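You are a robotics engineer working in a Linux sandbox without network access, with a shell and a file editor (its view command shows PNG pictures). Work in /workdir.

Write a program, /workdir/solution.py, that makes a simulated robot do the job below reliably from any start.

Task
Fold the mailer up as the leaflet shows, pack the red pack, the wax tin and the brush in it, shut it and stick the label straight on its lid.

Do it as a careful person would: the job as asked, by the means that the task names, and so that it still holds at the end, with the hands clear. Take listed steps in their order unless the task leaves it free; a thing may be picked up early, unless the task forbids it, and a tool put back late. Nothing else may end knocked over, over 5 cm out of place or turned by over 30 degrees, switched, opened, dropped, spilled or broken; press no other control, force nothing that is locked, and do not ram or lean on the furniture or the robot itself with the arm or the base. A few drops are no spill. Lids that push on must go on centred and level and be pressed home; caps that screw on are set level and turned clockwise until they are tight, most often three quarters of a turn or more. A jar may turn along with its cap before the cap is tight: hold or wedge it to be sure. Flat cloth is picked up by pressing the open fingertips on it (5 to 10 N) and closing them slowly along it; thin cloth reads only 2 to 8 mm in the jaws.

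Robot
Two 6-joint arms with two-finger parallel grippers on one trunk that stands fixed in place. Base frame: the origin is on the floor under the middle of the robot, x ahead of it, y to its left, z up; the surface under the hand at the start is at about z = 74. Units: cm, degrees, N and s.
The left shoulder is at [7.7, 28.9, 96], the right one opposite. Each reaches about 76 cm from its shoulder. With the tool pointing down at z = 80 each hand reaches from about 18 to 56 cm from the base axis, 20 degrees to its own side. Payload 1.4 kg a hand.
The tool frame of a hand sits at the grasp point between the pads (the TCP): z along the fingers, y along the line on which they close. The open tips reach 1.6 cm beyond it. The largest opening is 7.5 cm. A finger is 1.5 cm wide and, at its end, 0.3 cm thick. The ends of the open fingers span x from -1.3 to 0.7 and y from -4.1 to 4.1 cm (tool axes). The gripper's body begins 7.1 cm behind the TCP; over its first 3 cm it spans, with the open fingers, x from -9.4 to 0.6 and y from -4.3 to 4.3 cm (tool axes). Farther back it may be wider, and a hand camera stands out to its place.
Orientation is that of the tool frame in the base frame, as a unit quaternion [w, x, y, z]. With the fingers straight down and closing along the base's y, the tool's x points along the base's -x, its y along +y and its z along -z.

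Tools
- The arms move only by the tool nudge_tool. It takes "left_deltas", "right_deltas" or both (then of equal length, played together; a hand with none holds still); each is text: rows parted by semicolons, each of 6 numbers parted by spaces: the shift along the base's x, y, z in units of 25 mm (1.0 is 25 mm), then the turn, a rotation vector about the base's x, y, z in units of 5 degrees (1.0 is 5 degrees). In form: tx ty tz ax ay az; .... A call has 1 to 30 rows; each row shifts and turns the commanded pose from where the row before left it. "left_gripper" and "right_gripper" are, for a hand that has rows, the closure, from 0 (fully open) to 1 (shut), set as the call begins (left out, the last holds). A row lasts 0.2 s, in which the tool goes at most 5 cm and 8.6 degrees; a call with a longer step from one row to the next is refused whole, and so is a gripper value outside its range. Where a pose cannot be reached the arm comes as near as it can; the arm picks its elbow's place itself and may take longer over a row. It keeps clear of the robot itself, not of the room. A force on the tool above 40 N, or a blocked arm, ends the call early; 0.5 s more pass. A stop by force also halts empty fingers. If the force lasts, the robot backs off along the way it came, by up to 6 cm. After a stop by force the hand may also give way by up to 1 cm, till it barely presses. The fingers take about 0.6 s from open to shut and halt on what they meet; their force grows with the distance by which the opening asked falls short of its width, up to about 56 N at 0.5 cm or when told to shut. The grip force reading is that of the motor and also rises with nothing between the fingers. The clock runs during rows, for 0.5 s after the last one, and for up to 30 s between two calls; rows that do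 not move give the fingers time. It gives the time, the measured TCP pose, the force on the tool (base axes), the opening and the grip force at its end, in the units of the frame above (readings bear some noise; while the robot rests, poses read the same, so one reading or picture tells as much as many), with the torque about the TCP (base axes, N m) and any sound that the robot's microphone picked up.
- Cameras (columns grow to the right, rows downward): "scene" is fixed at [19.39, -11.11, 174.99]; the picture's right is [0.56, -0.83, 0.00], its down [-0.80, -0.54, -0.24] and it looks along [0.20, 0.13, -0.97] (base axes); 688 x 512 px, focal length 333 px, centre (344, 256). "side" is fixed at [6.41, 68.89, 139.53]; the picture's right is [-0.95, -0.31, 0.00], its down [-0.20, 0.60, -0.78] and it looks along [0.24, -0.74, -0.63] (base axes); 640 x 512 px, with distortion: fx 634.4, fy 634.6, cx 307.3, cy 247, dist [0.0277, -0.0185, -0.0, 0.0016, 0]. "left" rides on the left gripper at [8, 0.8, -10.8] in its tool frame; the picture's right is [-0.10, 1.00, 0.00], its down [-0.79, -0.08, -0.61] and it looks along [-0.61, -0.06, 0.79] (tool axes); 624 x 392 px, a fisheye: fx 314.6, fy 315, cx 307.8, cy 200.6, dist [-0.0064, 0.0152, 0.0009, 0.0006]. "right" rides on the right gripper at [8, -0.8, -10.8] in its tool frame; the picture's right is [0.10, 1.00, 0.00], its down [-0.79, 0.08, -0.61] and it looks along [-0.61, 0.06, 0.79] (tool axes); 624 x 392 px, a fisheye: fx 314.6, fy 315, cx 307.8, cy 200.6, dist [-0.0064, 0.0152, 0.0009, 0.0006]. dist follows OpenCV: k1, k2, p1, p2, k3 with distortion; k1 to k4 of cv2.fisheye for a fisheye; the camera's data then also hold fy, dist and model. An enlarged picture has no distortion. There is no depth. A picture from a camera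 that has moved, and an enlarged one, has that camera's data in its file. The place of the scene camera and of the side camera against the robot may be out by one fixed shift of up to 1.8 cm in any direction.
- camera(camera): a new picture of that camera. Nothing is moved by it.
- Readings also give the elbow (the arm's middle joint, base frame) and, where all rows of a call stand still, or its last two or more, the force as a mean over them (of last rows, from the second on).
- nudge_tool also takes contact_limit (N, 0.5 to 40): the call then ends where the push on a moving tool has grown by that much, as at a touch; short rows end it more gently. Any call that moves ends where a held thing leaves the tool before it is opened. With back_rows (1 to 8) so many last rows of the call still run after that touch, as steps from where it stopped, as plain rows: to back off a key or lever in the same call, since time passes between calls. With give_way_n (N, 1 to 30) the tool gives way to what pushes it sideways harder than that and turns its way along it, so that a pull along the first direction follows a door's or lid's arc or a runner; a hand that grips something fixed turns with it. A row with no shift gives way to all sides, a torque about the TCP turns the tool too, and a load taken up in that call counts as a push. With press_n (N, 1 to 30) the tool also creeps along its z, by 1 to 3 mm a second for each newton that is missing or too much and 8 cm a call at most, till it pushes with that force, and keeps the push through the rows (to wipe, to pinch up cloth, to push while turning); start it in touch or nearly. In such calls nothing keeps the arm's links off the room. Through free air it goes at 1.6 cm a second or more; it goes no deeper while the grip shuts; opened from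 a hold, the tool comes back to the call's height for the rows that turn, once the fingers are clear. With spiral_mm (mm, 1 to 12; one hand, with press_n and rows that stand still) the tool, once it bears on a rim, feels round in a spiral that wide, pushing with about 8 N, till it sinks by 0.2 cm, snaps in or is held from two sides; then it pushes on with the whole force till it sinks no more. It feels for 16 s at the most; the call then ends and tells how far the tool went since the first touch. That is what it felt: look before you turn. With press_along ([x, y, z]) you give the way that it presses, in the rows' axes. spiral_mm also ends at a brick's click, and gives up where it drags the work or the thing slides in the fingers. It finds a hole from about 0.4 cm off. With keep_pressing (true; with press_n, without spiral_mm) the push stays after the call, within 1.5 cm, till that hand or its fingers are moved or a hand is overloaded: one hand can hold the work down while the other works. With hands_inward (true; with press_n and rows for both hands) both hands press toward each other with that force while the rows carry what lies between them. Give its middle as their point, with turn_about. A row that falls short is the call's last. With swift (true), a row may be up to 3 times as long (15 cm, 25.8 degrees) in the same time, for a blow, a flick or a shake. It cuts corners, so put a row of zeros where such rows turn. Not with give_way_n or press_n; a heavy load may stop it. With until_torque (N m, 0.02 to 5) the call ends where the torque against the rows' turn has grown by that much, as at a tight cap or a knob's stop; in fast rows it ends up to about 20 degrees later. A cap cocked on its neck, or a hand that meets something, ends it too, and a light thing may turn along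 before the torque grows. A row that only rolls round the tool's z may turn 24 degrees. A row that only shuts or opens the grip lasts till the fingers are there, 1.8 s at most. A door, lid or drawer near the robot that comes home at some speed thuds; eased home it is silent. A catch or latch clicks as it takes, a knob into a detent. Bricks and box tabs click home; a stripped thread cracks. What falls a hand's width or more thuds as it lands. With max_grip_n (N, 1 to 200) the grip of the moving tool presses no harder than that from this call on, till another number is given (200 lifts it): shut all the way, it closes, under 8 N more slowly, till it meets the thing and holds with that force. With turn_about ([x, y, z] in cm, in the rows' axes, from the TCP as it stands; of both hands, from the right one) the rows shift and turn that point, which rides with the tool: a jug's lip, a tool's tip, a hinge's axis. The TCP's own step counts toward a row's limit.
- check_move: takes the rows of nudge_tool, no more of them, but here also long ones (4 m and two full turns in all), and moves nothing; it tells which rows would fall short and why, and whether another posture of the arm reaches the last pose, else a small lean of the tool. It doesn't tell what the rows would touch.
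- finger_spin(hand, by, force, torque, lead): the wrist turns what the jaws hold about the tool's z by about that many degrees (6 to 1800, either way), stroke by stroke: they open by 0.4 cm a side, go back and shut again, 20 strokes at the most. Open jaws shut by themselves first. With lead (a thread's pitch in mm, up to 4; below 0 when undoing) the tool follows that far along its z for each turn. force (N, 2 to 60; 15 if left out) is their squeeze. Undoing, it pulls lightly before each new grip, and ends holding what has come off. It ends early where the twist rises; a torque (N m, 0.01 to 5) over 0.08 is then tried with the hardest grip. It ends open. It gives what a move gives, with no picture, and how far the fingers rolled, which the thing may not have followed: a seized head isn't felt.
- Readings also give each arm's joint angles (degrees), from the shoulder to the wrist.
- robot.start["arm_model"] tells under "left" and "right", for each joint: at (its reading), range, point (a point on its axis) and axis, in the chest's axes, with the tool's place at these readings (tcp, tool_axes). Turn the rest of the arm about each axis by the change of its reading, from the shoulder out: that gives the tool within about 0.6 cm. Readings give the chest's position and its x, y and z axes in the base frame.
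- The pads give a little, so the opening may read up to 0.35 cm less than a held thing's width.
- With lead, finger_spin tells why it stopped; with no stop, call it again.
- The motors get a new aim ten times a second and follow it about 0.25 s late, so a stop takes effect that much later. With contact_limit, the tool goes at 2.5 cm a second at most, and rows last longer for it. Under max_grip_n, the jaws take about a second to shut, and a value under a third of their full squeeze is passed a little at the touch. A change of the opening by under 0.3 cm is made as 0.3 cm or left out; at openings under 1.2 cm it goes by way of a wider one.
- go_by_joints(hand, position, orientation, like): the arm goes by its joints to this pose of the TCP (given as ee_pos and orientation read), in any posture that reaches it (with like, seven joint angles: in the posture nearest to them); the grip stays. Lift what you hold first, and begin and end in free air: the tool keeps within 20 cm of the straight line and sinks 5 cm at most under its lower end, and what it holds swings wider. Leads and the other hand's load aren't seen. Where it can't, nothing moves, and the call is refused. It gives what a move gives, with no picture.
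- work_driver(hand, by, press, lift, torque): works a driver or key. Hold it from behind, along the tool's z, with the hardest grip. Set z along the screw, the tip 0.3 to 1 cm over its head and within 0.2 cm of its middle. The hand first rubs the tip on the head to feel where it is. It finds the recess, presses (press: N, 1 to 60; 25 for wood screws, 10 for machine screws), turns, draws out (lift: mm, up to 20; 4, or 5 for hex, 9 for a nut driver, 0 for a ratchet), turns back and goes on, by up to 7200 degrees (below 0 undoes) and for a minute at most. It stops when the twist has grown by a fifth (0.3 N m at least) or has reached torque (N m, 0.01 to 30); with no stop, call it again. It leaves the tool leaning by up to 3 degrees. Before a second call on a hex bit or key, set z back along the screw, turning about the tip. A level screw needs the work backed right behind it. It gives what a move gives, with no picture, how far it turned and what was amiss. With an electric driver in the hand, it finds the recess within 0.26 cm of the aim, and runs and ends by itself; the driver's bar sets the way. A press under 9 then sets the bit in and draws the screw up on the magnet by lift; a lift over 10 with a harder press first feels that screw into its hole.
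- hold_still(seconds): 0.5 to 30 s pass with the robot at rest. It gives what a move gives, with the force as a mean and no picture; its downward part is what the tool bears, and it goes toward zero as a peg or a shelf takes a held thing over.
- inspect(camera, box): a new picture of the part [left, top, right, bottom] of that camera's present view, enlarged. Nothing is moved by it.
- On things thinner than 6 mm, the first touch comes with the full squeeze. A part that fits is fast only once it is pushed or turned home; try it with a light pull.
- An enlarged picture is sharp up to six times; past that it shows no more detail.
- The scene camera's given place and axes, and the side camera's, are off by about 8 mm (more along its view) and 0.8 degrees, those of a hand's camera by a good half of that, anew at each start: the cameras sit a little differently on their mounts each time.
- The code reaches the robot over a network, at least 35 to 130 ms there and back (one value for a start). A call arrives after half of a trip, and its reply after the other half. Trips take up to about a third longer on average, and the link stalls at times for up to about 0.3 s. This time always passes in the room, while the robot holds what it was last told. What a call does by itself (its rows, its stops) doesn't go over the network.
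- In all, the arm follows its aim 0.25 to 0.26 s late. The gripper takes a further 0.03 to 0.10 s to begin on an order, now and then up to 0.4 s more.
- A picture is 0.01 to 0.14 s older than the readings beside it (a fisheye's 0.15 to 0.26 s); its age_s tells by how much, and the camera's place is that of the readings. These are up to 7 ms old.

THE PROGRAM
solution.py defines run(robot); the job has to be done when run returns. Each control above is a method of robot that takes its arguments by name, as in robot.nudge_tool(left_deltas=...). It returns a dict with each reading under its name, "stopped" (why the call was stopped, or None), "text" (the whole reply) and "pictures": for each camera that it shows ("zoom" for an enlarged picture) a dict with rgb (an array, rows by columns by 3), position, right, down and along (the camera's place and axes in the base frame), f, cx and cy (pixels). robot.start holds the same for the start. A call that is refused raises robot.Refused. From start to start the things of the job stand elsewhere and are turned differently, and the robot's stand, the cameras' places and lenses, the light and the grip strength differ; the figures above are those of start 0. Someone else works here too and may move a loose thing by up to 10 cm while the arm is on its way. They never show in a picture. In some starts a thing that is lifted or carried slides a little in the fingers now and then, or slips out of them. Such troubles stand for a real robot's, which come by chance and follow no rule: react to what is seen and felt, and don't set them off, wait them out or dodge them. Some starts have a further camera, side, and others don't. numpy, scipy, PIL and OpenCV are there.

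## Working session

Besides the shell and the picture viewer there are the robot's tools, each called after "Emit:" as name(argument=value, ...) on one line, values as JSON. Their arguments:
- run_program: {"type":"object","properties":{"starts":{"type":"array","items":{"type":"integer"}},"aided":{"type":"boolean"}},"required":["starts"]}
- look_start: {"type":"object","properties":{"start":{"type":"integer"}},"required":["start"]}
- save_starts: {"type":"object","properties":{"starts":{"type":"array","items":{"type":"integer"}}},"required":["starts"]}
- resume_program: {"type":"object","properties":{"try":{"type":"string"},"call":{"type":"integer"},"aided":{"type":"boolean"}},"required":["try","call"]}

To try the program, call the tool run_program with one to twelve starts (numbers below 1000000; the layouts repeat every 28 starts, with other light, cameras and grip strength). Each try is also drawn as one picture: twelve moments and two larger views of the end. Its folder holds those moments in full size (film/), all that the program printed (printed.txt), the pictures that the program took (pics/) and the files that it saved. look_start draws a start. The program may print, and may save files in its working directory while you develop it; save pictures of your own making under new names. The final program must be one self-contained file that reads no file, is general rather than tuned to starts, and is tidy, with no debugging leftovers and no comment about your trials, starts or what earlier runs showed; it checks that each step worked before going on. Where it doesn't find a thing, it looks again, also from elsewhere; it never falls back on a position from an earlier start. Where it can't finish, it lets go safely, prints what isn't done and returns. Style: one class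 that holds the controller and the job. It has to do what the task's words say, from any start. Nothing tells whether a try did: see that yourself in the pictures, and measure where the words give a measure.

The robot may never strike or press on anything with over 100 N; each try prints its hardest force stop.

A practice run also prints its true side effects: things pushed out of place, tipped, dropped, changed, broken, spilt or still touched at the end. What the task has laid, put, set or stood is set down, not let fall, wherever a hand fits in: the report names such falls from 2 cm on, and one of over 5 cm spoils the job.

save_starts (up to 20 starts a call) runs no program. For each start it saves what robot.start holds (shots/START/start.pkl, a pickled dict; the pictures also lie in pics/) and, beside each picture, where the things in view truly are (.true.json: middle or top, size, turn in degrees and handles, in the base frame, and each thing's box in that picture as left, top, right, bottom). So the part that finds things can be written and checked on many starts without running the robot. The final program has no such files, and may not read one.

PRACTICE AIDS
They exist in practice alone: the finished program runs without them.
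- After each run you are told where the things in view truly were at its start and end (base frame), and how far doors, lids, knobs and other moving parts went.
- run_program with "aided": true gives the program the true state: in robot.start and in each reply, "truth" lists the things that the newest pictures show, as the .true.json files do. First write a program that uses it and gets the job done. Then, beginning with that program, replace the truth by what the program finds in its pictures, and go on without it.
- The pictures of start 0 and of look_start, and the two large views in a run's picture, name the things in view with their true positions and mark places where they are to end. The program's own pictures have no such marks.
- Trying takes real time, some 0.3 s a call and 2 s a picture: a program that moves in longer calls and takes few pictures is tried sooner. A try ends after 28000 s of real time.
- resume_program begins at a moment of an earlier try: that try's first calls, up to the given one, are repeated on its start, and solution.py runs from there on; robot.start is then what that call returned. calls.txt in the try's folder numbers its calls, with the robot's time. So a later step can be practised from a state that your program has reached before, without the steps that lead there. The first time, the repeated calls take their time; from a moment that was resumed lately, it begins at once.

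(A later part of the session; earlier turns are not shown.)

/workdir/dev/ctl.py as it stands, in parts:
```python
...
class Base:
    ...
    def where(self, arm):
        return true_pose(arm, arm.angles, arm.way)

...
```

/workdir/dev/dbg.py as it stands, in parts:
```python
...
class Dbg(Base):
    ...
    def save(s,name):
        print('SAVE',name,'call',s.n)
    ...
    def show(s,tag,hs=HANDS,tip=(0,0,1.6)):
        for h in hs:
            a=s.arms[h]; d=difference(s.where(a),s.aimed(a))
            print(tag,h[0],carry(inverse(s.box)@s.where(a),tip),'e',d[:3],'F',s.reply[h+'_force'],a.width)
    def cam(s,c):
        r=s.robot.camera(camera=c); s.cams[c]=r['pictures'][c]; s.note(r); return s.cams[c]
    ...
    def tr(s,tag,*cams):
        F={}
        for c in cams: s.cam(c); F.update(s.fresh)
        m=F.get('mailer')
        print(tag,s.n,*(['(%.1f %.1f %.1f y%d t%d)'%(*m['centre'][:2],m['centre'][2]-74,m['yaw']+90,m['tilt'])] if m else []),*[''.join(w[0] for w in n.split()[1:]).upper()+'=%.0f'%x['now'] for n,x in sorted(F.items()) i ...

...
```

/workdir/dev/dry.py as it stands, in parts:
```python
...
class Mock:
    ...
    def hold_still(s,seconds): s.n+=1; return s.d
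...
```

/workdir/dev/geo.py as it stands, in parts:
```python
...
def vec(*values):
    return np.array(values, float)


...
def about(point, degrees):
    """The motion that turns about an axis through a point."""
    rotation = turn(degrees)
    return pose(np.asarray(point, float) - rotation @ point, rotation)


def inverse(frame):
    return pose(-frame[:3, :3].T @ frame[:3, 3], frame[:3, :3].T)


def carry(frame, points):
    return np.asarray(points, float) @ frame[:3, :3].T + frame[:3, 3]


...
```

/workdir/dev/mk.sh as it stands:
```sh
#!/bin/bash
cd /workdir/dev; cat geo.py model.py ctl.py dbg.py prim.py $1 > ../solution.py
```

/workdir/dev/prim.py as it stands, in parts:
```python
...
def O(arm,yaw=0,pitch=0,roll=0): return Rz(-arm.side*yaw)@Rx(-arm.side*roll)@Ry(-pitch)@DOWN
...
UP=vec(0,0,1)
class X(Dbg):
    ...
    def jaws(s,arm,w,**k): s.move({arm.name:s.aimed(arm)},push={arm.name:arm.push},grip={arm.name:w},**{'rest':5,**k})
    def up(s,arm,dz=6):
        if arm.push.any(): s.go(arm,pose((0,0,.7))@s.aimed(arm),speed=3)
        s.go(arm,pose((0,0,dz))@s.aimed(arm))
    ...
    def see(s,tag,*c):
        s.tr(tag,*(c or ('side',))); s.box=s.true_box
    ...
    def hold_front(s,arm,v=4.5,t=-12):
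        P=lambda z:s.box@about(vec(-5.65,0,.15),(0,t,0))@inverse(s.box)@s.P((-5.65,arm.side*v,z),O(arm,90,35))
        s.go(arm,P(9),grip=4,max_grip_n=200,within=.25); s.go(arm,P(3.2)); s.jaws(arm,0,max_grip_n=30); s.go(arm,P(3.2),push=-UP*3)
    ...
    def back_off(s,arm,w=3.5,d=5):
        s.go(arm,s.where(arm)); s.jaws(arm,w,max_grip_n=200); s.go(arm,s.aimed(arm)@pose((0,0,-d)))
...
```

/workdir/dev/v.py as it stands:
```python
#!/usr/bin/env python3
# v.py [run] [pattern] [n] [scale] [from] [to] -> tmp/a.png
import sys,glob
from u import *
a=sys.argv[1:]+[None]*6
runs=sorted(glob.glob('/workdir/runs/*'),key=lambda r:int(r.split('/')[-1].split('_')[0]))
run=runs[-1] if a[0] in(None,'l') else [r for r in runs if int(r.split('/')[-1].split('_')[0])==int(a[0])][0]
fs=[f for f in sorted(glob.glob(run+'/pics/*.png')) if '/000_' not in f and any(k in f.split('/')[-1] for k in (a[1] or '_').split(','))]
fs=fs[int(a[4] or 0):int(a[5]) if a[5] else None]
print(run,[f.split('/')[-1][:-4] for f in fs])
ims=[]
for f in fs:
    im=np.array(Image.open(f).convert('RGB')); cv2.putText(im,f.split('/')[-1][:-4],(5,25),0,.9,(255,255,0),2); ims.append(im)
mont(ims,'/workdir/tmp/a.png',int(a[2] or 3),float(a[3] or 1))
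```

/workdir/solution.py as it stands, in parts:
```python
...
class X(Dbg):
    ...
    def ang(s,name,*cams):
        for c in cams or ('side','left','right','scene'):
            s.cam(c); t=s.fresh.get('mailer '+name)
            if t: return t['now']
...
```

```bash
cd /workdir/dev; cat > e1.py <<'E'
def go(robot):
    b=X(robot,('045',283)); L,R=b.left,b.right; b.see('','right'); cams=('right',)
    P=lambda v,z,roll=0,p=32:b.P((0,-v,z),O(R,0,p,roll),(.3,0,1.55))
    b.go(R,P(9.4,3.2),within=.2); b.jaws(R,0,max_grip_n=15); b.tr('w %.2f'%R.width,*cams)
    for z,F in((2.7,8),(2.2,14),(1.7,20),(1.2,25)):
        b.go(R,P(9.5,z),push=-UP*F,speed=3); b.tr('z%.1f w%.2f'%(z,R.width),*cams); b.show('',['right'])
    b.jaws(R,0,max_grip_n=200); b.tr('full %.2f'%R.width,*cams)
    b.go(R,b.where(R)); b.jaws(R,4); b.tr('open','right','left')
E
./mk.sh e1.py
```

```text
(no output)
```

Emit:
resume_program(try="045_start11", call=283, aided=true)

```text
start 11: the program ran to its end; ended at 499 s after 12 calls; force stops 0; side effects: so mailer left back ear is still touched; so mailer right side is still touched; so mailer right inner is still touched; so mailer left front ear is still touched; picture: runs/047_start11/film.png
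truly, at the start (base frame, cm): mailer middle [40.7, 4.3, 74.1], turned -89.0 degrees; red pack middle [36.5, -25.7, 74.8], turned -16.0 degrees; mailer inside top [41.1, 4.3, 74.3], turned -89.0 degrees; wax tin middle [55.3, -17.1, 74.8], turned 142.0 degrees; brush middle [45.2, -26.0, 74.9], turned 73.0 degrees; label middle [39.4, 39.2, 81.5], turned -87.0 degrees; mailer right inner wall middle [40.9, -15.6, 74.1], turned to 0.0 degrees (shut 90.0, open 0.0); mailer left front ear middle [31.9, 16.2, 74.1], turned to -0.0 degrees (shut 90.0, open 0.0); mailer front wall middle [31.9, 4.2, 74.1], turned to 0.0 degrees (shut 90.0, open 0.0); mailer right wall top middle [40.8, -12.2, 74.1], turned to 0.0 degrees (shut 90.0, open 0.0); mailer right outer wall middle [40.8, -8.7, 74.1], turned to -0.0 degrees (shut 90.0, open 0.0); mailer right front ear middle [32.1, -7.8, 74.1], turned to -0.0 degrees (shut 90.0, open 0.0); mailer left outer wall middle [40.5, 17.3, 74.1], turned to -0.0 degrees (shut 90.0, open 0.0); mailer left wall top middle [40.5, 20.8, 74.1], turned to 0.0 degrees (shut 90.0, open 0.0); mailer left inner wall middle [40.5, 24.2, 74.1], turned to 0.0 degrees (shut 90.0, open 0.0); mailer right back ear middle [49.5, -7.6, 74.1], turned to 0.0 degrees (shut 90.0, open 0.0)
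truly, at the end (base frame, cm): mailer middle [36.3, 5.7, 74.1], turned -95.0 degrees; red pack middle [36.5, -25.7, 74.8], turned -16.0 degrees; mailer inside top [36.7, 5.6, 74.3], turned -95.0 degrees; wax tin middle [55.3, -17.1, 74.8], turned 142.0 degrees; brush middle [45.2, -26.0, 74.9], turned 73.0 degrees; label middle [39.4, 39.2, 81.5], turned -87.0 degrees; mailer right outer wall middle [35.5, -4.1, 77.3], turned to 90.4 degrees (shut 90.0, open 0.0); mailer right inner wall middle [35.5, -3.5, 77.7], turned to 121.6 degrees (shut 90.0, open 0.0); mailer left back ear middle [40.6, 15.2, 77.4], turned to 81.8 degrees (shut 90.0, open 0.0); mailer right back ear middle [38.9, -4.1, 77.4], turned to 90.0 degrees (shut 90.0, open 0.0); mailer right wall top middle [35.5, -3.8, 80.6], turned to 57.1 degrees (shut 90.0, open 0.0); mailer right front ear middle [31.8, -3.5, 77.6], turned to 90.0 degrees (shut 90.0, open 0.0); mailer left outer wall middle [37.4, 18.6, 74.2], turned to 0.2 degrees (shut 90.0, open 0.0); mailer left front ear middle [33.4, 15.1, 77.6], turned to 97.1 degrees (shut 90.0, open 0.0); mailer left wall top middle [37.7, 22.1, 74.2], turned to 0.1 degrees (shut 90.0, open 0.0); mailer left lid wing middle [44.0, 16.1, 85.9], turned to 0.4 degrees (shut 90.0, open 0.0)
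truly, parts that move: mailer right inner wall turns from 90 (shut) to 0 (open) degrees: 0 at the start, 0 to 122.5 on the way, 121.6 at the end; mailer left front ear turns from 90 (shut) to 0 (open) degrees: -0 at the start, -0 to 97.1 on the way, 97.1 at the end; mailer front wall turns from 90 (shut) to 0 (open) degrees: 0 at the start, 0 to 0 on the way, 0 at the end; mailer right wall top turns from 90 (shut) to 0 (open) degrees: 0 at the start, 0 to 57.1 on the way, 57.1 at the end; mailer right outer wall turns from 90 (shut) to 0 (open) degrees: -0 at the start, -0 to 90.4 on the way, 90.4 at the end; mailer right front ear turns from 90 (shut) to 0 (open) degrees: -0 at the start, -0 to 90.1 on the way, 90 at the end; mailer left outer wall turns from 90 (shut) to 0 (open) degrees: -0 at the start, -0 to 0.2 on the way, 0.2 at the end; mailer left wall top turns from 90 (shut) to 0 (open) degrees: 0 at the start, 0 to 0.1 on the way, 0.1 at the end
 284 (36.8 5.9 0.2 y-3 t1) LBE=81 LFE=96 RFE=89 RIW=106 ROW=89 RWT=45
w 1.90 290 (36.4 5.7 0.2 y-5 t1) LFE=97 RIW=115 RWT=48
z2.7 w1.65 292 (36.4 5.7 0.2 y-5 t1) RWT=51
 r [ 0.13 -9.38  3.16] e [-0.15  0.12  0.34] F [-1.2, -0.2, 15.7] 1.65
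z2.2 w0.98 294 (36.3 5.7 0.1 y-5 t0) RIW=122 ROW=90 RWT=56
 r [-0.07 -9.8   1.31] e [-0.36 -0.26 -1.  ] F [0.4, -0.1, 12.6] 0.98
TROUBLE Trouble("right hand out of reach, approached as far as the arm can row 1 (row 1: the arm would meet the robot's body; short by 0.4 cm and 1.0 degrees)") [('go', 549), ('go', 462), ('move', 333)] b.go(R,P(9.5,z),push=-UP*F,speed=3); b.tr('z%.1f w%.2f'%(z,R.width),*cams); b.show('',['ri
```

```bash
cd /workdir/dev; cat > e1.py <<'E'
def go(robot):
    b=X(robot,('045',265)); L,R=b.left,b.right; b.see('','right'); cams=('right',); sd=-1
    P=lambda v,z,roll,w=0,p=27:b.P((-.3,sd*v,z),O(R,0,p,roll),(.3,sd*w/2,1.55))
    for v,z,roll,w in ((10.1,5.4,25,4),(10.1,5.7,25,2.5),(10,5.6,10,2.5),(10,5.2,0,2.5),(10,4.4,0,2.5),(10,3.6,0,2.5),(10,5.6,0,2.5),(10,5.8,0,1.7),(10,4.8,0,1.7),(10,3.5,0,1.7),(10,2.2,0,1.7)):
        b.go(R,P(v,z,roll,w),grip=w,speed=4,max_grip_n=200); b.tr('z%.1f w%.2f Fz%.0f'%(z,R.width,b.reply['right_force'][2]),*cams)
    b.go(R,P(10,2.2,0,1),grip=0,rest=5); b.tr('full %.2f'%R.width,*cams)
    b.jaws(R,4); b.tr('open','right','left')
E
./mk.sh e1.py
```

```text
(no output)
```

Emit:
resume_program(try="045_start11", call=265, aided=true)

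```text
start 11: the program ran to its end; ended at 498 s after 29 calls; force stops 0; side effects: so mailer left back ear is still touched; so mailer right inner is still touched; so mailer left front ear is still touched; picture: runs/048_start11/film.png
truly, at the start (base frame, cm): mailer middle [40.7, 4.3, 74.1], turned -89.0 degrees; red pack middle [36.5, -25.7, 74.8], turned -16.0 degrees; mailer inside top [41.1, 4.3, 74.3], turned -89.0 degrees; wax tin middle [55.3, -17.1, 74.8], turned 142.0 degrees; brush middle [45.2, -26.0, 74.9], turned 73.0 degrees; label middle [39.4, 39.2, 81.5], turned -87.0 degrees; mailer right inner wall middle [40.9, -15.6, 74.1], turned to 0.0 degrees (shut 90.0, open 0.0); mailer left front ear middle [31.9, 16.2, 74.1], turned to -0.0 degrees (shut 90.0, open 0.0); mailer front wall middle [31.9, 4.2, 74.1], turned to 0.0 degrees (shut 90.0, open 0.0); mailer right wall top middle [40.8, -12.2, 74.1], turned to 0.0 degrees (shut 90.0, open 0.0); mailer right outer wall middle [40.8, -8.7, 74.1], turned to -0.0 degrees (shut 90.0, open 0.0); mailer right front ear middle [32.1, -7.8, 74.1], turned to -0.0 degrees (shut 90.0, open 0.0); mailer left outer wall middle [40.5, 17.3, 74.1], turned to -0.0 degrees (shut 90.0, open 0.0); mailer left wall top middle [40.5, 20.8, 74.1], turned to 0.0 degrees (shut 90.0, open 0.0); mailer left inner wall middle [40.5, 24.2, 74.1], turned to 0.0 degrees (shut 90.0, open 0.0); mailer right back ear middle [49.5, -7.6, 74.1], turned to 0.0 degrees (shut 90.0, open 0.0)
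truly, at the end (base frame, cm): mailer middle [36.4, 6.0, 74.2], turned -95.0 degrees; red pack middle [36.5, -25.7, 74.8], turned -16.0 degrees; mailer inside top [36.8, 6.0, 74.3], turned -95.0 degrees; wax tin middle [55.3, -17.1, 74.8], turned 142.0 degrees; brush middle [45.2, -26.0, 74.9], turned 73.0 degrees; label middle [39.4, 39.2, 81.5], turned -87.0 degrees; mailer left back ear middle [40.6, 15.5, 77.4], turned to 82.6 degrees (shut 90.0, open 0.0); mailer right wall top middle [35.6, -3.8, 80.7], turned to 39.4 degrees (shut 90.0, open 0.0); mailer right inner wall middle [35.8, -1.4, 78.8], turned to 97.0 degrees (shut 90.0, open 0.0); mailer right outer wall middle [35.6, -3.9, 77.3], turned to 87.4 degrees (shut 90.0, open 0.0); mailer right back ear middle [39.0, -3.7, 77.4], turned to 90.1 degrees (shut 90.0, open 0.0); mailer left outer wall middle [37.5, 19.0, 74.2], turned to 0.7 degrees (shut 90.0, open 0.0); mailer right front ear middle [31.8, -3.2, 77.6], turned to 88.8 degrees (shut 90.0, open 0.0); mailer left front ear middle [33.4, 15.7, 77.6], turned to 93.7 degrees (shut 90.0, open 0.0); mailer left wall top middle [37.7, 22.5, 74.2], turned to 0.1 degrees (shut 90.0, open 0.0); mailer right lid wing middle [42.1, -5.5, 85.9], turned to 0.2 degrees (shut 90.0, open 0.0)
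truly, parts that move: mailer right inner wall turns from 90 (shut) to 0 (open) degrees: 0 at the start, 0 to 124.2 on the way, 97 at the end; mailer left front ear turns from 90 (shut) to 0 (open) degrees: -0 at the start, -0 to 97.6 on the way, 93.7 at the end; mailer front wall turns from 90 (shut) to 0 (open) degrees: 0 at the start, 0 to 77.6 on the way, 77.6 at the end; mailer right wall top turns from 90 (shut) to 0 (open) degrees: 0 at the start, 0 to 63.3 on the way, 39.4 at the end; mailer right outer wall turns from 90 (shut) to 0 (open) degrees: -0 at the start, -0 to 91.2 on the way, 87.4 at the end; mailer right front ear turns from 90 (shut) to 0 (open) degrees: -0 at the start, -0 to 97.7 on the way, 88.8 at the end; mailer left outer wall turns from 90 (shut) to 0 (open) degrees: -0 at the start, -0 to 0.8 on the way, 0.7 at the end; mailer left wall top turns from 90 (shut) to 0 (open) degrees: 0 at the start, 0 to 0.1 on the way, 0.1 at the end
 266 (36.8 5.8 0.2 y-3 t1) LBE=80 LFE=95 RBE=105 RFE=95 RIW=47 ROW=91 RWT=46
z5.4 w3.96 Fz-2 268 (36.8 5.9 0.2 y-3 t1) RBE=100 RIW=41 RWT=40
z5.7 w2.46 Fz0 270 (36.7 6.0 0.2 y-4 t1) RBE=102
z5.6 w2.45 Fz4 272 (36.7 6.0 0.2 y-4 t1) RBE=106 RFE=96 RIW=46 RWT=56
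z5.2 w2.46 Fz5 274 (36.7 6.0 0.2 y-4 t1) RIW=53 RWT=62
z4.4 w2.46 Fz10 276 (36.7 6.0 0.2 y-4 t1) RIW=59
z3.6 w2.51 Fz10 278 (36.7 6.1 0.2 y-4 t1) RBE=100 RIW=80 RWT=59
z5.6 w2.51 Fz-4 280 (36.5 5.9 0.3 y-5 t1) LBE=83 LFE=98 RBE=94 RFE=89 RIW=82 ROW=88 RWT=58
z5.8 w1.62 Fz-2 283 (36.4 5.9 0.3 y-6 t1) LFE=94 RBE=92 RIW=101 RWT=48
z4.8 w1.62 Fz7 285 (36.4 5.9 0.2 y-6 t1) RFE=91 ROW=90
z3.5 w1.67 Fz12 287 (36.4 5.9 0.2 y-5 t1) RBE=93 RFE=93 RIW=104
z2.2 w1.71 Fz16 289 (36.4 6.0 0.1 y-5 t0) RIW=107
full 0.88 291 (36.4 6.1 0.1 y-5 t0) RBE=90 RFE=90 RIW=124 RWT=52
open 294 (36.4 6.0 0.2 y-5 t0) RIW=97 ROW=87 RWT=39
```

```bash
cd /workdir/dev; cat > e1.py <<'E'
def go(robot):
    b=X(robot,('048',294)); L,R=b.left,b.right; b.see('','right'); cams=('right',); sd=-1
    def fe():
        t=b.things['mailer right front ear']; print(' FE',carry(inverse(b.true_box),t['centre']),b.things['mailer front wall']['now'])
    P=lambda v,z,roll,w=0,p=27:b.P((-.3,sd*v,z),O(R,0,p,roll),(.3,sd*w/2,1.55))
    Q=lambda v,z,p=0:b.P((-1,sd*v,z),O(R,90,p))
    b.go(R,P(11,5,0,7.5),grip=7.5); b.go(R,[P(15,9,10,7.5),Q(21,9),Q(21,2.5)]); b.tr('free',*cams)
    b.go(R,Q(15.5,2.5),grip=2,speed=4); b.tr('in',*cams); b.show('',['right']); fe()
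    for F in (5,10,20):
        b.go(R,Q(15,1.5),push=(0,F/2,-F),speed=4); b.tr('F%d'%F,*cams); b.show('',['right']); fe()
    b.cam('left'); b.robot.hold_still(seconds=5)
    b.go(R,[Q(16,3),Q(21,3)]); b.tr('free',*cams)
E
./mk.sh e1.py
```

```text
(no output)
```

Emit:
resume_program(try="048_start11", call=294, aided=true)

```text
start 11: the program ran to its end; ended at 522 s after 16 calls; force stops 0; side effects: so mailer left back ear is still touched; picture: runs/049_start11/film.png
truly, at the start (base frame, cm): mailer middle [40.7, 4.3, 74.1], turned -89.0 degrees; red pack middle [36.5, -25.7, 74.8], turned -16.0 degrees; mailer inside top [41.1, 4.3, 74.3], turned -89.0 degrees; wax tin middle [55.3, -17.1, 74.8], turned 142.0 degrees; brush middle [45.2, -26.0, 74.9], turned 73.0 degrees; label middle [39.4, 39.2, 81.5], turned -87.0 degrees; mailer right inner wall middle [40.9, -15.6, 74.1], turned to 0.0 degrees (shut 90.0, open 0.0); mailer left front ear middle [31.9, 16.2, 74.1], turned to -0.0 degrees (shut 90.0, open 0.0); mailer front wall middle [31.9, 4.2, 74.1], turned to 0.0 degrees (shut 90.0, open 0.0); mailer right wall top middle [40.8, -12.2, 74.1], turned to 0.0 degrees (shut 90.0, open 0.0); mailer right outer wall middle [40.8, -8.7, 74.1], turned to -0.0 degrees (shut 90.0, open 0.0); mailer right front ear middle [32.1, -7.8, 74.1], turned to -0.0 degrees (shut 90.0, open 0.0); mailer left outer wall middle [40.5, 17.3, 74.1], turned to -0.0 degrees (shut 90.0, open 0.0); mailer left wall top middle [40.5, 20.8, 74.1], turned to 0.0 degrees (shut 90.0, open 0.0); mailer left inner wall middle [40.5, 24.2, 74.1], turned to 0.0 degrees (shut 90.0, open 0.0); mailer right back ear middle [49.5, -7.6, 74.1], turned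 to 0.0 degrees (shut 90.0, open 0.0)
truly, at the end (base frame, cm): mailer middle [36.1, 7.1, 74.2], turned -100.0 degrees; red pack middle [36.5, -25.7, 74.8], turned -16.0 degrees; mailer inside top [36.5, 7.1, 74.4], turned -100.0 degrees; wax tin middle [55.3, -17.1, 74.8], turned 142.0 degrees; brush middle [45.2, -26.0, 74.9], turned 73.0 degrees; label middle [39.4, 39.2, 81.5], turned -87.0 degrees; mailer left back ear middle [41.0, 16.0, 77.5], turned to 88.5 degrees (shut 90.0, open 0.0); mailer left outer wall middle [38.2, 20.0, 74.3], turned to 0.4 degrees (shut 90.0, open 0.0); mailer left front ear middle [33.9, 17.0, 77.6], turned to 93.8 degrees (shut 90.0, open 0.0); mailer left wall top middle [38.8, 23.4, 74.3], turned to 0.1 degrees (shut 90.0, open 0.0); mailer right wall top middle [33.6, -7.0, 79.0], turned to 36.7 degrees (shut 90.0, open 0.0); mailer left lid wing middle [44.5, 16.9, 86.1], turned to 0.3 degrees (shut 90.0, open 0.0); mailer right outer wall middle [34.0, -4.8, 76.5], turned to 44.3 degrees (shut 90.0, open 0.0); mailer back wall middle [41.9, 6.2, 77.5], turned to 84.8 degrees (shut 90.0, open 0.0); mailer right inner wall middle [34.0, -4.5, 81.0], turned to 67.0 degrees (shut 90.0, open 0.0); mailer left inner wall middle [39.4, 26.8, 74.3], turned to 0.1 degrees (shut 90.0, open 0.0)
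truly, parts that move: mailer right inner wall turns from 90 (shut) to 0 (open) degrees: 0 at the start, 0 to 124.2 on the way, 67 at the end; mailer left front ear turns from 90 (shut) to 0 (open) degrees: -0 at the start, -0 to 106.2 on the way, 93.8 at the end; mailer front wall turns from 90 (shut) to 0 (open) degrees: 0 at the start, 0 to 79.7 on the way, 79.7 at the end; mailer right wall top turns from 90 (shut) to 0 (open) degrees: 0 at the start, 0 to 65.7 on the way, 36.7 at the end; mailer right outer wall turns from 90 (shut) to 0 (open) degrees: -0 at the start, -0 to 91.2 on the way, 44.3 at the end; mailer right front ear turns from 90 (shut) to 0 (open) degrees: -0 at the start, -0 to 97.7 on the way, 88.4 at the end; mailer left outer wall turns from 90 (shut) to 0 (open) degrees: -0 at the start, -0 to 0.8 on the way, 0.4 at the end; mailer left wall top turns from 90 (shut) to 0 (open) degrees: 0 at the start, 0 to 0.1 on the way, 0.1 at the end
 295 (36.4 6.0 0.2 y-5 t0) LBE=83 LFE=94 RFE=89 RIW=97 ROW=87 RWT=39
free 298 (36.2 6.2 0.2 y-6 t0) BW=85 RIW=67 ROW=52 RWT=33
in 300 (36.4 6.2 0.2 y-5 t0) ROW=58
 r [ -1.   -16.47   2.92] e [-0.04 -0.68  0.47] F [-3.5, -5.9, 3.2] 2.04
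 FE [-3.76 -9.77  3.6 ] 77.6
F5 302 (36.5 7.0 0.2 y-6 t0) LBE=86 LFE=97 RBE=90 ROW=44 RWT=47
 r [ -1.31 -16.84   1.91] e [-0.41 -1.48  0.46] F [-1.3, -8.4, 8.2] 2.04
 FE [ -3.61 -10.64   3.6 ] 77.6
F10 304 (36.6 7.8 0.2 y-7 t0) LBE=88 LFE=100 ROW=34 RWT=55
 r [ -1.42 -16.67   1.13] e [-0.5  -1.3  -0.32] F [-2.6, -9.2, 8.7] 2.04
 FE [ -3.42 -11.5    3.6 ] 77.6
F20 306 (37.0 9.1 0.3 y-8 t1) FW=80 LBE=92 LFE=106 ROW=23 RWT=66
 r [ -1.57 -15.71  -0.15] e [-0.55 -0.39 -1.6 ] F [0.4, -9.7, 12.5] 2.04
 FE [ -3.44 -12.9    3.6 ] 79.7
free 310 (36.1 7.1 0.2 y-10 t1) LBE=88 LFE=94 ROW=44 RWT=37
```

```bash
cd /workdir/dev; cat > e1.py <<'E'
def go(robot):
    b=X(robot,('049',298)); L,R=b.left,b.right; b.see('','right'); cams=('right',); sd=-1
    def fe():
        t=b.things['mailer right front ear']; print(' FE',carry(inverse(b.true_box),t['centre']))
    P=lambda v,z,roll,w=0,p=27:b.P((-.3,sd*v,z),O(R,0,p,roll),(.3,sd*w/2,1.55))
    Q=lambda v,z,p=0:b.P((-1,sd*v,z),O(R,90,p))
    b.go(R,[Q(17.5,2.5),Q(15,4.2),Q(12.3,4.8)],grip=2,speed=4); b.see('in',*cams); b.show('',['right']); fe()
    for F in (5,12,22):
        b.go(R,Q(12.3,4.3),push=(0,F/8,-F),speed=4); b.see('F%d'%F,*cams); b.show('',['right']); fe()
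    b.cam('left'); b.robot.hold_still(seconds=5)
    b.go(R,[Q(12.3,5),Q(19,5),Q(20,11)]); b.see('free',*cams)
    w=6
    b.go(R,[P(20,11,35,w),P(17,4.5,35,w)],grip=w,within=.25)
    b.go(R,[P(13,5,35,w),P(10.2,4.6,25,w)],speed=5); b.see('over',*cams)
    b.go(R,P(10,3.4,0,w),speed=5); b.tr('down',*cams)
    for w,z in ((4,2.7),(2.5,2.2),(0,2)):
        b.go(R,P(10,z,0,max(w,1)),speed=5,grip=w,rest=4); b.tr('w%.2f'%R.width,*cams)
    fe(); b.jaws(R,4); b.tr('open','right','left')
E
./mk.sh e1.py
```

```text
(no output)
```

Emit:
resume_program(try="049_start11", call=298, aided=true)

```text
start 11: the program ran to its end; ended at 542 s after 27 calls; force stops 0; side effects: so mailer left back ear is still touched; so mailer right side is still touched; so mailer right roll is still touched; so mailer right inner is still touched; picture: runs/050_start11/film.png
truly, at the start (base frame, cm): mailer middle [40.7, 4.3, 74.1], turned -89.0 degrees; red pack middle [36.5, -25.7, 74.8], turned -16.0 degrees; mailer inside top [41.1, 4.3, 74.3], turned -89.0 degrees; wax tin middle [55.3, -17.1, 74.8], turned 142.0 degrees; brush middle [45.2, -26.0, 74.9], turned 73.0 degrees; label middle [39.4, 39.2, 81.5], turned -87.0 degrees; mailer right inner wall middle [40.9, -15.6, 74.1], turned to 0.0 degrees (shut 90.0, open 0.0); mailer left front ear middle [31.9, 16.2, 74.1], turned to -0.0 degrees (shut 90.0, open 0.0); mailer front wall middle [31.9, 4.2, 74.1], turned to 0.0 degrees (shut 90.0, open 0.0); mailer right wall top middle [40.8, -12.2, 74.1], turned to 0.0 degrees (shut 90.0, open 0.0); mailer right outer wall middle [40.8, -8.7, 74.1], turned to -0.0 degrees (shut 90.0, open 0.0); mailer right front ear middle [32.1, -7.8, 74.1], turned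 to -0.0 degrees (shut 90.0, open 0.0); mailer left outer wall middle [40.5, 17.3, 74.1], turned to -0.0 degrees (shut 90.0, open 0.0); mailer left wall top middle [40.5, 20.8, 74.1], turned to 0.0 degrees (shut 90.0, open 0.0); mailer left inner wall middle [40.5, 24.2, 74.1], turned to 0.0 degrees (shut 90.0, open 0.0); mailer right back ear middle [49.5, -7.6, 74.1], turned to 0.0 degrees (shut 90.0, open 0.0)
truly, at the end (base frame, cm): mailer middle [35.7, 6.5, 74.2], turned -99.0 degrees; red pack middle [36.5, -25.7, 74.8], turned -16.0 degrees; mailer inside top [36.1, 6.4, 74.3], turned -99.0 degrees; wax tin middle [55.3, -17.1, 74.8], turned 142.0 degrees; brush middle [45.2, -26.0, 74.9], turned 73.0 degrees; label middle [39.4, 39.2, 81.5], turned -87.0 degrees; mailer right inner wall middle [34.5, -1.0, 79.5], turned to 132.5 degrees (shut 90.0, open 0.0); mailer left back ear middle [40.7, 15.4, 77.4], turned to 86.5 degrees (shut 90.0, open 0.0); mailer right outer wall middle [34.1, -3.4, 77.3], turned to 87.9 degrees (shut 90.0, open 0.0); mailer right wall top middle [34.1, -3.5, 80.8], turned to -8.9 degrees (shut 90.0, open 0.0); mailer right front ear middle [30.5, -2.3, 77.6], turned to 88.9 degrees (shut 90.0, open 0.0); mailer right back ear middle [37.5, -3.5, 77.4], turned to 90.1 degrees (shut 90.0, open 0.0); mailer left outer wall middle [37.8, 19.3, 74.2], turned to 0.5 degrees (shut 90.0, open 0.0); mailer left front ear middle [33.6, 16.3, 77.6], turned to 92.4 degrees (shut 90.0, open 0.0); mailer left wall top middle [38.4, 22.7, 74.3], turned to 0.1 degrees (shut 90.0, open 0.0); mailer front wall middle [29.6, 7.5, 77.2], turned to 79.4 degrees (shut 90.0, open 0.0)
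truly, parts that move: mailer right inner wall turns from 90 (shut) to 0 (open) degrees: 0 at the start, 0 to 132.5 on the way, 132.5 at the end; mailer left front ear turns from 90 (shut) to 0 (open) degrees: -0 at the start, -0 to 99.2 on the way, 92.4 at the end; mailer front wall turns from 90 (shut) to 0 (open) degrees: 0 at the start, 0 to 79.4 on the way, 79.4 at the end; mailer right wall top turns from 90 (shut) to 0 (open) degrees: 0 at the start, -8.9 to 70.8 on the way, -8.9 at the end; mailer right outer wall turns from 90 (shut) to 0 (open) degrees: -0 at the start, -0 to 87.9 on the way, 87.9 at the end; mailer right front ear turns from 90 (shut) to 0 (open) degrees: -0 at the start, -0 to 90.1 on the way, 88.9 at the end; mailer left outer wall turns from 90 (shut) to 0 (open) degrees: -0 at the start, -0 to 0.7 on the way, 0.5 at the end; mailer left wall top turns from 90 (shut) to 0 (open) degrees: 0 at the start, 0 to 0.1 on the way, 0.1 at the end
 299 (36.2 6.2 0.2 y-6 t0) BW=85 LBE=84 LFE=94 RIW=67 ROW=52 RWT=33
in 301 (36.2 6.2 0.2 y-6 t0) RBE=90 RFE=87 ROW=81
 r [ -1.01 -12.91   4.97] e [-0.02 -0.35  0.22] F [-3.2, -5.9, 1.3] 2.04
 FE [-3.92 -9.56  3.6 ]
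F5 303 (36.2 6.2 0.2 y-6 t0) RWT=40
 r [ -1.03 -12.85   4.81] e [-0.06 -0.29  0.56] F [-0.1, -3.6, 10.9] 2.04
 FE [-3.92 -9.56  3.6 ]
F12 305 (36.2 6.2 0.2 y-6 t0) RIW=58 ROW=79 RWT=53
 r [ -1.07 -12.8    4.67] e [-0.09 -0.23  0.42] F [0.4, -4.2, 16.1] 2.04
 FE [-3.92 -9.56  3.6 ]
F22 307 (36.2 6.2 0.2 y-6 t0) RIW=52 ROW=76 RWT=57
 r [ -1.14 -13.02   4.52] e [-0.17 -0.44  0.27] F [-0.1, -6.1, 26.5] 2.02
 FE [-3.92 -9.56  3.6 ]
free 311 (35.9 7.1 0.2 y-10 t0) LBE=88 RIW=61 RWT=38
NEAR 311 right {'plate': np.float64(0.0)}
TIGHT 311
TIGHT 312
over 314 (35.9 7.1 0.2 y-10 t0) RIW=65 ROW=80
down 316 (35.9 7.1 0.2 y-10 t0) FW=79 RFE=90 RIW=89 ROW=85 RWT=34
w5.19 318 (35.8 7.1 0.2 y-10 t0) RIW=130 ROW=88 RWT=-7
w5.14 320 (35.8 6.9 0.2 y-10 t0) RIW=132 RWT=-8
w5.12 322 (35.7 6.6 0.2 y-10 t0) LBE=87
 FE [-3.69 -9.59  3.6 ]
open 325 (35.7 6.5 0.2 y-9 t0)
```

```bash
cd /workdir/dev; cat > e1.py <<'E'
def go(robot):
    b=X(robot,('045',259)); L,R=b.left,b.right; b.see('','right'); cams=('right','left'); sd=-1
    def fe():
        t=b.things['mailer right front ear']; print(' FE',carry(inverse(b.true_box),t['centre']))
    P=lambda v,z,roll,w=0,p=27:b.P((-.3,sd*v,z),O(R,0,p,roll),(.3,sd*w/2,1.55))
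    Q=lambda v,z,p=0:b.P((-.7,sd*v,z),O(R,90,p))
    b.go(R,[Q(20,12),Q(16,8.5)],grip=3,within=.25); b.go(R,[Q(12,9.3),Q(9.5,8.8),Q(8.8,7.6)],speed=4); b.see('in',*cams); b.show('',['right']); fe()
    for F in (5,12,22):
        b.go(R,Q(8.9,6.6),push=(0,0,-F),speed=4); b.see('F%d'%F,*cams); b.show('',['right']); fe()
    b.robot.hold_still(seconds=5)
    b.go(R,[Q(9,8),Q(12,11),Q(20,12)]); b.see('free',*cams); b.save('')
E
./mk.sh e1.py
```

```text
(no output)
```

Emit:
resume_program(try="045_start11", call=259, aided=true)

```text
start 11: the program ran to its end; ended at 493 s after 20 calls; force stops 0; side effects: so mailer left back ear is still touched; so mailer left front ear is still touched; picture: runs/051_start11/film.png
truly, at the start (base frame, cm): mailer middle [40.7, 4.3, 74.1], turned -89.0 degrees; red pack middle [36.5, -25.7, 74.8], turned -16.0 degrees; mailer inside top [41.1, 4.3, 74.3], turned -89.0 degrees; wax tin middle [55.3, -17.1, 74.8], turned 142.0 degrees; brush middle [45.2, -26.0, 74.9], turned 73.0 degrees; label middle [39.4, 39.2, 81.5], turned -87.0 degrees; mailer right inner wall middle [40.9, -15.6, 74.1], turned to 0.0 degrees (shut 90.0, open 0.0); mailer left front ear middle [31.9, 16.2, 74.1], turned to -0.0 degrees (shut 90.0, open 0.0); mailer front wall middle [31.9, 4.2, 74.1], turned to 0.0 degrees (shut 90.0, open 0.0); mailer right wall top middle [40.8, -12.2, 74.1], turned to 0.0 degrees (shut 90.0, open 0.0); mailer right outer wall middle [40.8, -8.7, 74.1], turned to -0.0 degrees (shut 90.0, open 0.0); mailer right front ear middle [32.1, -7.8, 74.1], turned to -0.0 degrees (shut 90.0, open 0.0); mailer left outer wall middle [40.5, 17.3, 74.1], turned to -0.0 degrees (shut 90.0, open 0.0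); mailer left wall top middle [40.5, 20.8, 74.1], turned to 0.0 degrees (shut 90.0, open 0.0); mailer left inner wall middle [40.5, 24.2, 74.1], turned to 0.0 degrees (shut 90.0, open 0.0); mailer right back ear middle [49.5, -7.6, 74.1], turned to 0.0 degrees (shut 90.0, open 0.0)
truly, at the end (base frame, cm): mailer middle [36.7, 5.8, 74.2], turned -93.0 degrees; red pack middle [36.5, -25.7, 74.8], turned -16.0 degrees; mailer inside top [37.1, 5.8, 74.3], turned -93.0 degrees; wax tin middle [55.3, -17.1, 74.8], turned 142.0 degrees; brush middle [45.2, -26.0, 74.9], turned 73.0 degrees; label middle [39.4, 39.2, 81.5], turned -87.0 degrees; mailer left back ear middle [40.6, 15.5, 77.4], turned to 80.6 degrees (shut 90.0, open 0.0); mailer left outer wall middle [37.4, 18.8, 74.2], turned to 0.1 degrees (shut 90.0, open 0.0); mailer left front ear middle [33.3, 15.2, 77.6], turned to 95.3 degrees (shut 90.0, open 0.0); mailer left wall top middle [37.6, 22.2, 74.2], turned to 0.1 degrees (shut 90.0, open 0.0); mailer right inner wall middle [36.0, -6.8, 82.6], turned to 22.7 degrees (shut 90.0, open 0.0); mailer left lid wing middle [43.8, 16.4, 86.0], turned to 0.4 degrees (shut 90.0, open 0.0); mailer right wall top middle [35.9, -8.0, 79.4], turned to 40.8 degrees (shut 90.0, open 0.0); mailer left inner wall middle [37.7, 25.7, 74.2], turned to 0.1 degrees (shut 90.0, open 0.0); mailer back wall middle [42.6, 5.5, 77.4], turned to 85.2 degrees (shut 90.0, open 0.0); mailer right lid wing middle [42.7, -5.6, 86.0], turned to 0.2 degrees (shut 90.0, open 0.0)
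truly, parts that move: mailer right inner wall turns from 90 (shut) to 0 (open) degrees: 0 at the start, 0 to 47.3 on the way, 22.7 at the end; mailer left front ear turns from 90 (shut) to 0 (open) degrees: -0 at the start, -0 to 95.3 on the way, 95.3 at the end; mailer front wall turns from 90 (shut) to 0 (open) degrees: 0 at the start, 0 to 77.6 on the way, 77.6 at the end; mailer right wall top turns from 90 (shut) to 0 (open) degrees: 0 at the start, 0 to 72.8 on the way, 40.8 at the end; mailer right outer wall turns from 90 (shut) to 0 (open) degrees: -0 at the start, -0 to 91 on the way, 88.1 at the end; mailer right front ear turns from 90 (shut) to 0 (open) degrees: -0 at the start, -0 to 94.7 on the way, 94.4 at the end; mailer left outer wall turns from 90 (shut) to 0 (open) degrees: -0 at the start, -0 to 0.1 on the way, 0.1 at the end; mailer left wall top turns from 90 (shut) to 0 (open) degrees: 0 at the start, 0 to 0.1 on the way, 0.1 at the end
 260 (36.8 5.8 0.2 y-3 t1) BW=86 LBE=80 LFE=95 RIW=22 RWT=13
in 266 (36.8 5.8 0.2 y-3 t1) RBE=99 RFE=94 RIW=28 ROW=91 RWT=19
 r [-0.81 -9.48  7.8 ] e [-0.12 -0.41  0.25] F [-4.6, -6.3, 1.0] 3.0
 FE [-3.92 -9.32  3.7 ]
F5 269 (36.8 5.8 0.2 y-3 t1) RIW=41 RWT=37
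 r [-0.84 -9.1   7.1 ] e [-0.14  0.05  0.55] F [-0.7, 0.8, 9.8] 3.0
 FE [-3.92 -9.32  3.7 ]
F12 272 (36.8 5.8 0.2 y-3 t1) RIW=30 RWT=63
 r [-0.84 -8.95  6.63] e [-0.13  0.19  0.08] F [-2.8, -1.9, 16.2] 3.0
 FE [-3.92 -9.32  3.7 ]
F22 275 (36.7 5.8 0.2 y-3 t0) ROW=89 RWT=68
 r [-0.82 -9.07  6.38] e [-0.21  0.07 -0.17] F [0.2, -0.8, 25.6] 3.0
 FE [-3.82 -9.31  3.6 ]
free 279 (36.7 5.8 0.2 y-3 t0) RIW=23 RWT=41
SAVE  call 279
```

```bash
cd /workdir/dev; python3 v.py 51 left,right 2 1 5 9
```

```text
/workdir/runs/051_start11 ['324_left', '326_right', '327_left', '329_right']
```

View /workdir/tmp/a.png

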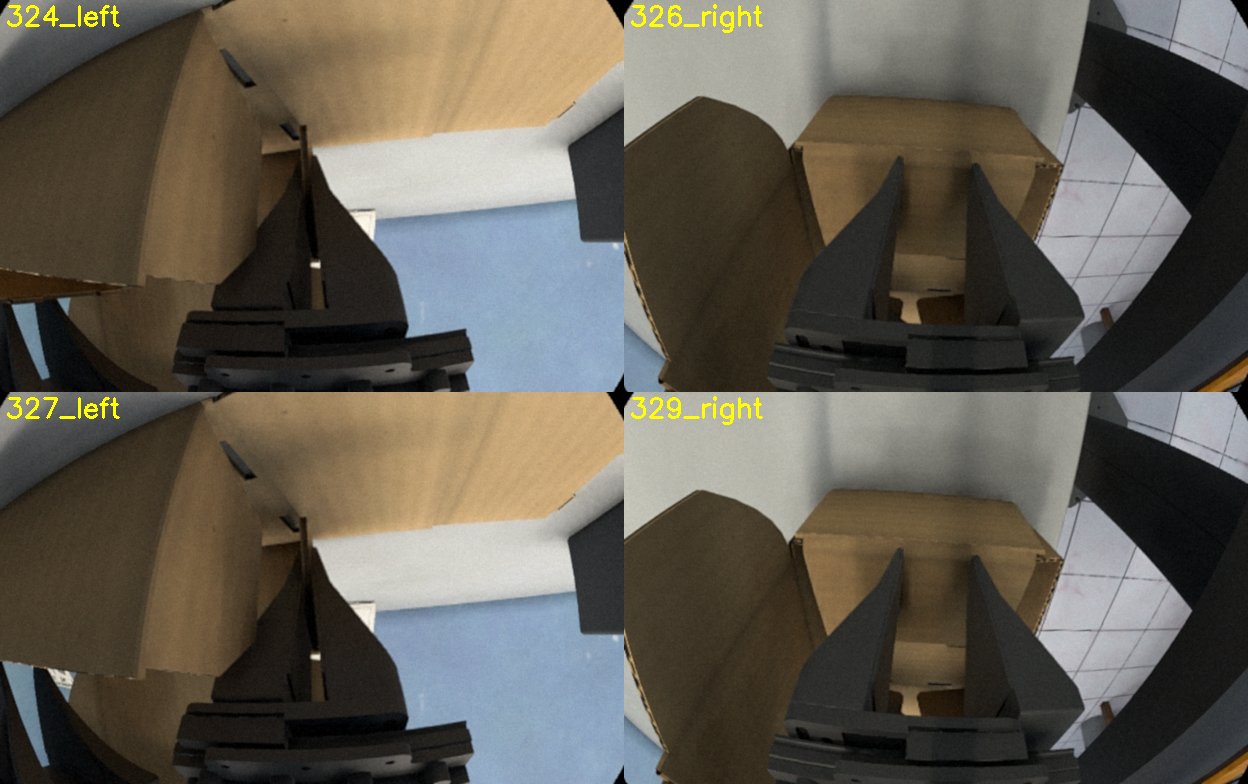

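```bash
cd /workdir/dev; cat > e1.py <<'E'
def go(robot):
    b=X(robot,('045',268)); L,R=b.left,b.right; b.see('','right'); cams=('right','left'); sd=-1
    def fe(): print(' FE BE',*[carry(inverse(b.true_box),b.things['mailer right %s ear'%n]['centre']) for n in('front','back')])
    P=lambda v,z,roll=0,w=0,p=28:b.P((0,sd*v,z),O(R,0,p,roll),(.3,sd*w/2,1.55))
    for w,z in ((4,3.6),(3,3.3),(2,3.2),(0,3.2)):
        b.go(R,P(10,z,0,max(w,1)),speed=5,grip=w,max_grip_n=25,rest=4)
    b.tr('w%.2f'%R.width,*cams); fe()
    b.back_off(L); b.up(L,5); b.see('let go',*cams); fe()
    b.hold_front(L,5,-12); b.see('held',*cams)
    b.go(L,b.box@about(vec(-5.65,0,.15),(0,2,0))@inverse(b.box)@b.P((-5.65,5,3.2),O(L,90,35)),push=-UP*3,speed=3); b.see('upright w%.2f'%R.width,*cams); fe(); b.save('')
    for z,F in((2.7,10),(2.2,18),(1.9,24)):
        b.go(R,P(9.5,z),push=-UP*F,speed=3); b.tr('z%.1f w%.2f'%(z,R.width),*cams); b.show('',['right'])
    b.jaws(R,0,max_grip_n=200); b.tr('full %.2f'%R.width,*cams)
    b.go(R,b.where(R)); b.jaws(R,4); b.tr('open','right','left')
E
./mk.sh e1.py
```

```text
(no output)
```

Emit:
resume_program(try="045_start11", call=268, aided=true)

```text
start 11: the program ran to its end; ended at 518 s after 39 calls; force stops 0; side effects: so mailer front is still touched; so mailer right inner is still touched; picture: runs/052_start11/film.png
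truly, at the start (base frame, cm): mailer middle [40.7, 4.3, 74.1], turned -89.0 degrees; red pack middle [36.5, -25.7, 74.8], turned -16.0 degrees; mailer inside top [41.1, 4.3, 74.3], turned -89.0 degrees; wax tin middle [55.3, -17.1, 74.8], turned 142.0 degrees; brush middle [45.2, -26.0, 74.9], turned 73.0 degrees; label middle [39.4, 39.2, 81.5], turned -87.0 degrees; mailer right inner wall middle [40.9, -15.6, 74.1], turned to 0.0 degrees (shut 90.0, open 0.0); mailer left front ear middle [31.9, 16.2, 74.1], turned to -0.0 degrees (shut 90.0, open 0.0); mailer front wall middle [31.9, 4.2, 74.1], turned to 0.0 degrees (shut 90.0, open 0.0); mailer right wall top middle [40.8, -12.2, 74.1], turned to 0.0 degrees (shut 90.0, open 0.0); mailer right outer wall middle [40.8, -8.7, 74.1], turned to -0.0 degrees (shut 90.0, open 0.0); mailer right front ear middle [32.1, -7.8, 74.1], turned to -0.0 degrees (shut 90.0, open 0.0); mailer left outer wall middle [40.5, 17.3, 74.1], turned to -0.0 degrees (shut 90.0, open 0.0); mailer left wall top middle [40.5, 20.8, 74.1], turned to 0.0 degrees (shut 90.0, open 0.0); mailer left inner wall middle [40.5, 24.2, 74.1], turned to 0.0 degrees (shut 90.0, open 0.0); mailer right back ear middle [49.5, -7.6, 74.1], turned to 0.0 degrees (shut 90.0, open 0.0)
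truly, at the end (base frame, cm): mailer middle [37.1, 5.8, 74.3], turned -93.0 degrees; red pack middle [36.5, -25.7, 74.8], turned -16.0 degrees; mailer inside top [37.5, 5.8, 74.4], turned -93.0 degrees; wax tin middle [55.3, -17.1, 74.8], turned 142.0 degrees; brush middle [45.2, -26.0, 74.9], turned 73.0 degrees; label middle [39.4, 39.2, 81.5], turned -87.0 degrees; mailer right wall top middle [36.6, -3.9, 80.7], turned to 47.0 degrees (shut 90.0, open 0.0); mailer right inner wall middle [36.7, -2.1, 78.3], turned to 103.9 degrees (shut 90.0, open 0.0); mailer right outer wall middle [36.6, -4.1, 77.3], turned to 89.0 degrees (shut 90.0, open 0.0); mailer right front ear middle [33.5, -3.5, 77.2], turned to 89.8 degrees (shut 90.0, open 0.0); mailer right back ear middle [40.4, -4.0, 77.6], turned to 89.2 degrees (shut 90.0, open 0.0); mailer left front ear middle [34.5, 15.3, 77.3], turned to 93.7 degrees (shut 90.0, open 0.0); mailer front wall middle [31.5, 6.1, 77.4], turned to 90.3 degrees (shut 90.0, open 0.0); mailer left outer wall middle [37.9, 18.8, 74.4], turned to 0.2 degrees (shut 90.0, open 0.0); mailer left back ear middle [41.5, 15.4, 77.8], turned to 81.7 degrees (shut 90.0, open 0.0); mailer right lid wing middle [44.7, -5.8, 85.7], turned to 0.2 degrees (shut 90.0, open 0.0)
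truly, parts that move: mailer right inner wall turns from 90 (shut) to 0 (open) degrees: 0 at the start, 0 to 123.3 on the way, 103.9 at the end; mailer left front ear turns from 90 (shut) to 0 (open) degrees: -0 at the start, -0 to 95.5 on the way, 93.7 at the end; mailer front wall turns from 90 (shut) to 0 (open) degrees: 0 at the start, 0 to 90.3 on the way, 90.3 at the end; mailer right wall top turns from 90 (shut) to 0 (open) degrees: 0 at the start, 0 to 61.4 on the way, 47 at the end; mailer right outer wall turns from 90 (shut) to 0 (open) degrees: -0 at the start, -0 to 91.2 on the way, 89 at the end; mailer right front ear turns from 90 (shut) to 0 (open) degrees: -0 at the start, -0 to 97.1 on the way, 89.8 at the end; mailer left outer wall turns from 90 (shut) to 0 (open) degrees: -0 at the start, -0 to 0.2 on the way, 0.2 at the end; mailer left wall top turns from 90 (shut) to 0 (open) degrees: 0 at the start, 0 to 0.1 on the way, 0.1 at the end
 269 (36.8 5.8 0.2 y-3 t1) LBE=80 LFE=95 RBE=105 RFE=97 RIW=59 ROW=91 RWT=60
w1.67 275 (36.8 5.9 0.2 y-3 t1) RFE=89 RIW=114 ROW=90 RWT=48
 FE BE [-3.91 -9.52  3.6 ] [ 3.47 -8.93  3.5 ]
TIGHT 275
TIGHT 277
TIGHT 278
let go 281 (36.8 6.0 0.2 y-3 t0) BW=81 FW=80 RBE=90 RIW=123 RWT=54
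 FE BE [-3.71 -9.51  3.6 ] [ 3.6  -9.52  3.5 ]
TIGHT 281
TIGHT 283
TIGHT 285
held 288 (36.6 6.2 0.5 y-2 t2) RIW=121 RWT=58
upright w0.85 291 (37.5 5.4 0.5 y-5 t4)
 FE BE [-3.38 -9.53  4.1 ] [ 3.94 -9.49  3.6 ]
SAVE  call 291
z2.7 w0.84 294 (37.6 5.4 0.6 y-5 t4) FW=82 RWT=60
 r [ 1.21 -9.41  4.09] e [0.87 0.02 1.26] F [-4.4, -3.6, 18.1] 0.84
z2.2 w0.85 297 (37.7 5.4 0.4 y-5 t2) FW=85 RIW=119
 r [ 0.71 -9.76  3.26] e [ 0.35 -0.27  0.93] F [-4.2, -1.8, 26.6] 0.85
z1.9 w0.85 300 (37.7 5.5 0.3 y-5 t1) FW=88
 r [ 0.43 -9.88  2.86] e [ 0.08 -0.35  0.84] F [-5.4, -2.8, 34.0] 0.85
full 0.83 303 (37.7 5.5 0.3 y-5 t1)
open 307 (37.1 5.8 0.3 y-3 t1) FW=90 RIW=104 RWT=47
```

```bash
cd /workdir/dev; grep -h "grip_fold(" ../runs/039*/solution.py | tail -2; cat > e1.py <<'E'
def go(robot):
    b=X(robot,('039',131)); L,R=b.left,b.right; b.see('','side','right')
    def a(t): print(t,b.ang('front wall'),b.reply['time_s'])
    a('0'); robot.hold_still(seconds=30); a('30'); robot.hold_still(seconds=30); a('60')
    H=vec(-5.65,0,.15); Rr=O(R,90,35)
    P=lambda t,z=4,x=0:b.box@about(H,(0,t,0))@inverse(b.box)@b.P(H+vec(-x,-3,z),Rr)
    for n,F in((1,0),(4,0),(1,12)):
        b.go(R,[P(0,8.5,1),P(0,4,1)],grip=6,max_grip_n=200,within=.25); b.go(R,P(0),grip=0,max_grip_n=200,rest=5)
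        path=[P(t) for t in np.linspace(0,50,6)]
        b.go(R,path,speed=5,push=-UP*3); b.go(R,path[-1],push=-UP*(3+F))
        for _ in range(n): b.robot.hold_still(seconds=30)
        b.tr('held','right','side')
        b.go(R,path[::-1],speed=8); b.jaws(R,5,max_grip_n=200); b.go(R,P(0,8.5)); a('rest'); b.robot.hold_still(seconds=30); a('30'); b.see('')
E
./mk.sh e1.py
```

```text
    def grip_fold(s,arm,H,out,R,r=4,by=60,hold=8):
    b.grip_fold(R,(-5.65,-5,.15),(-1,0,0),O(R,90,35)); b.see('rest','right'); need(b,'front wall',70)
```

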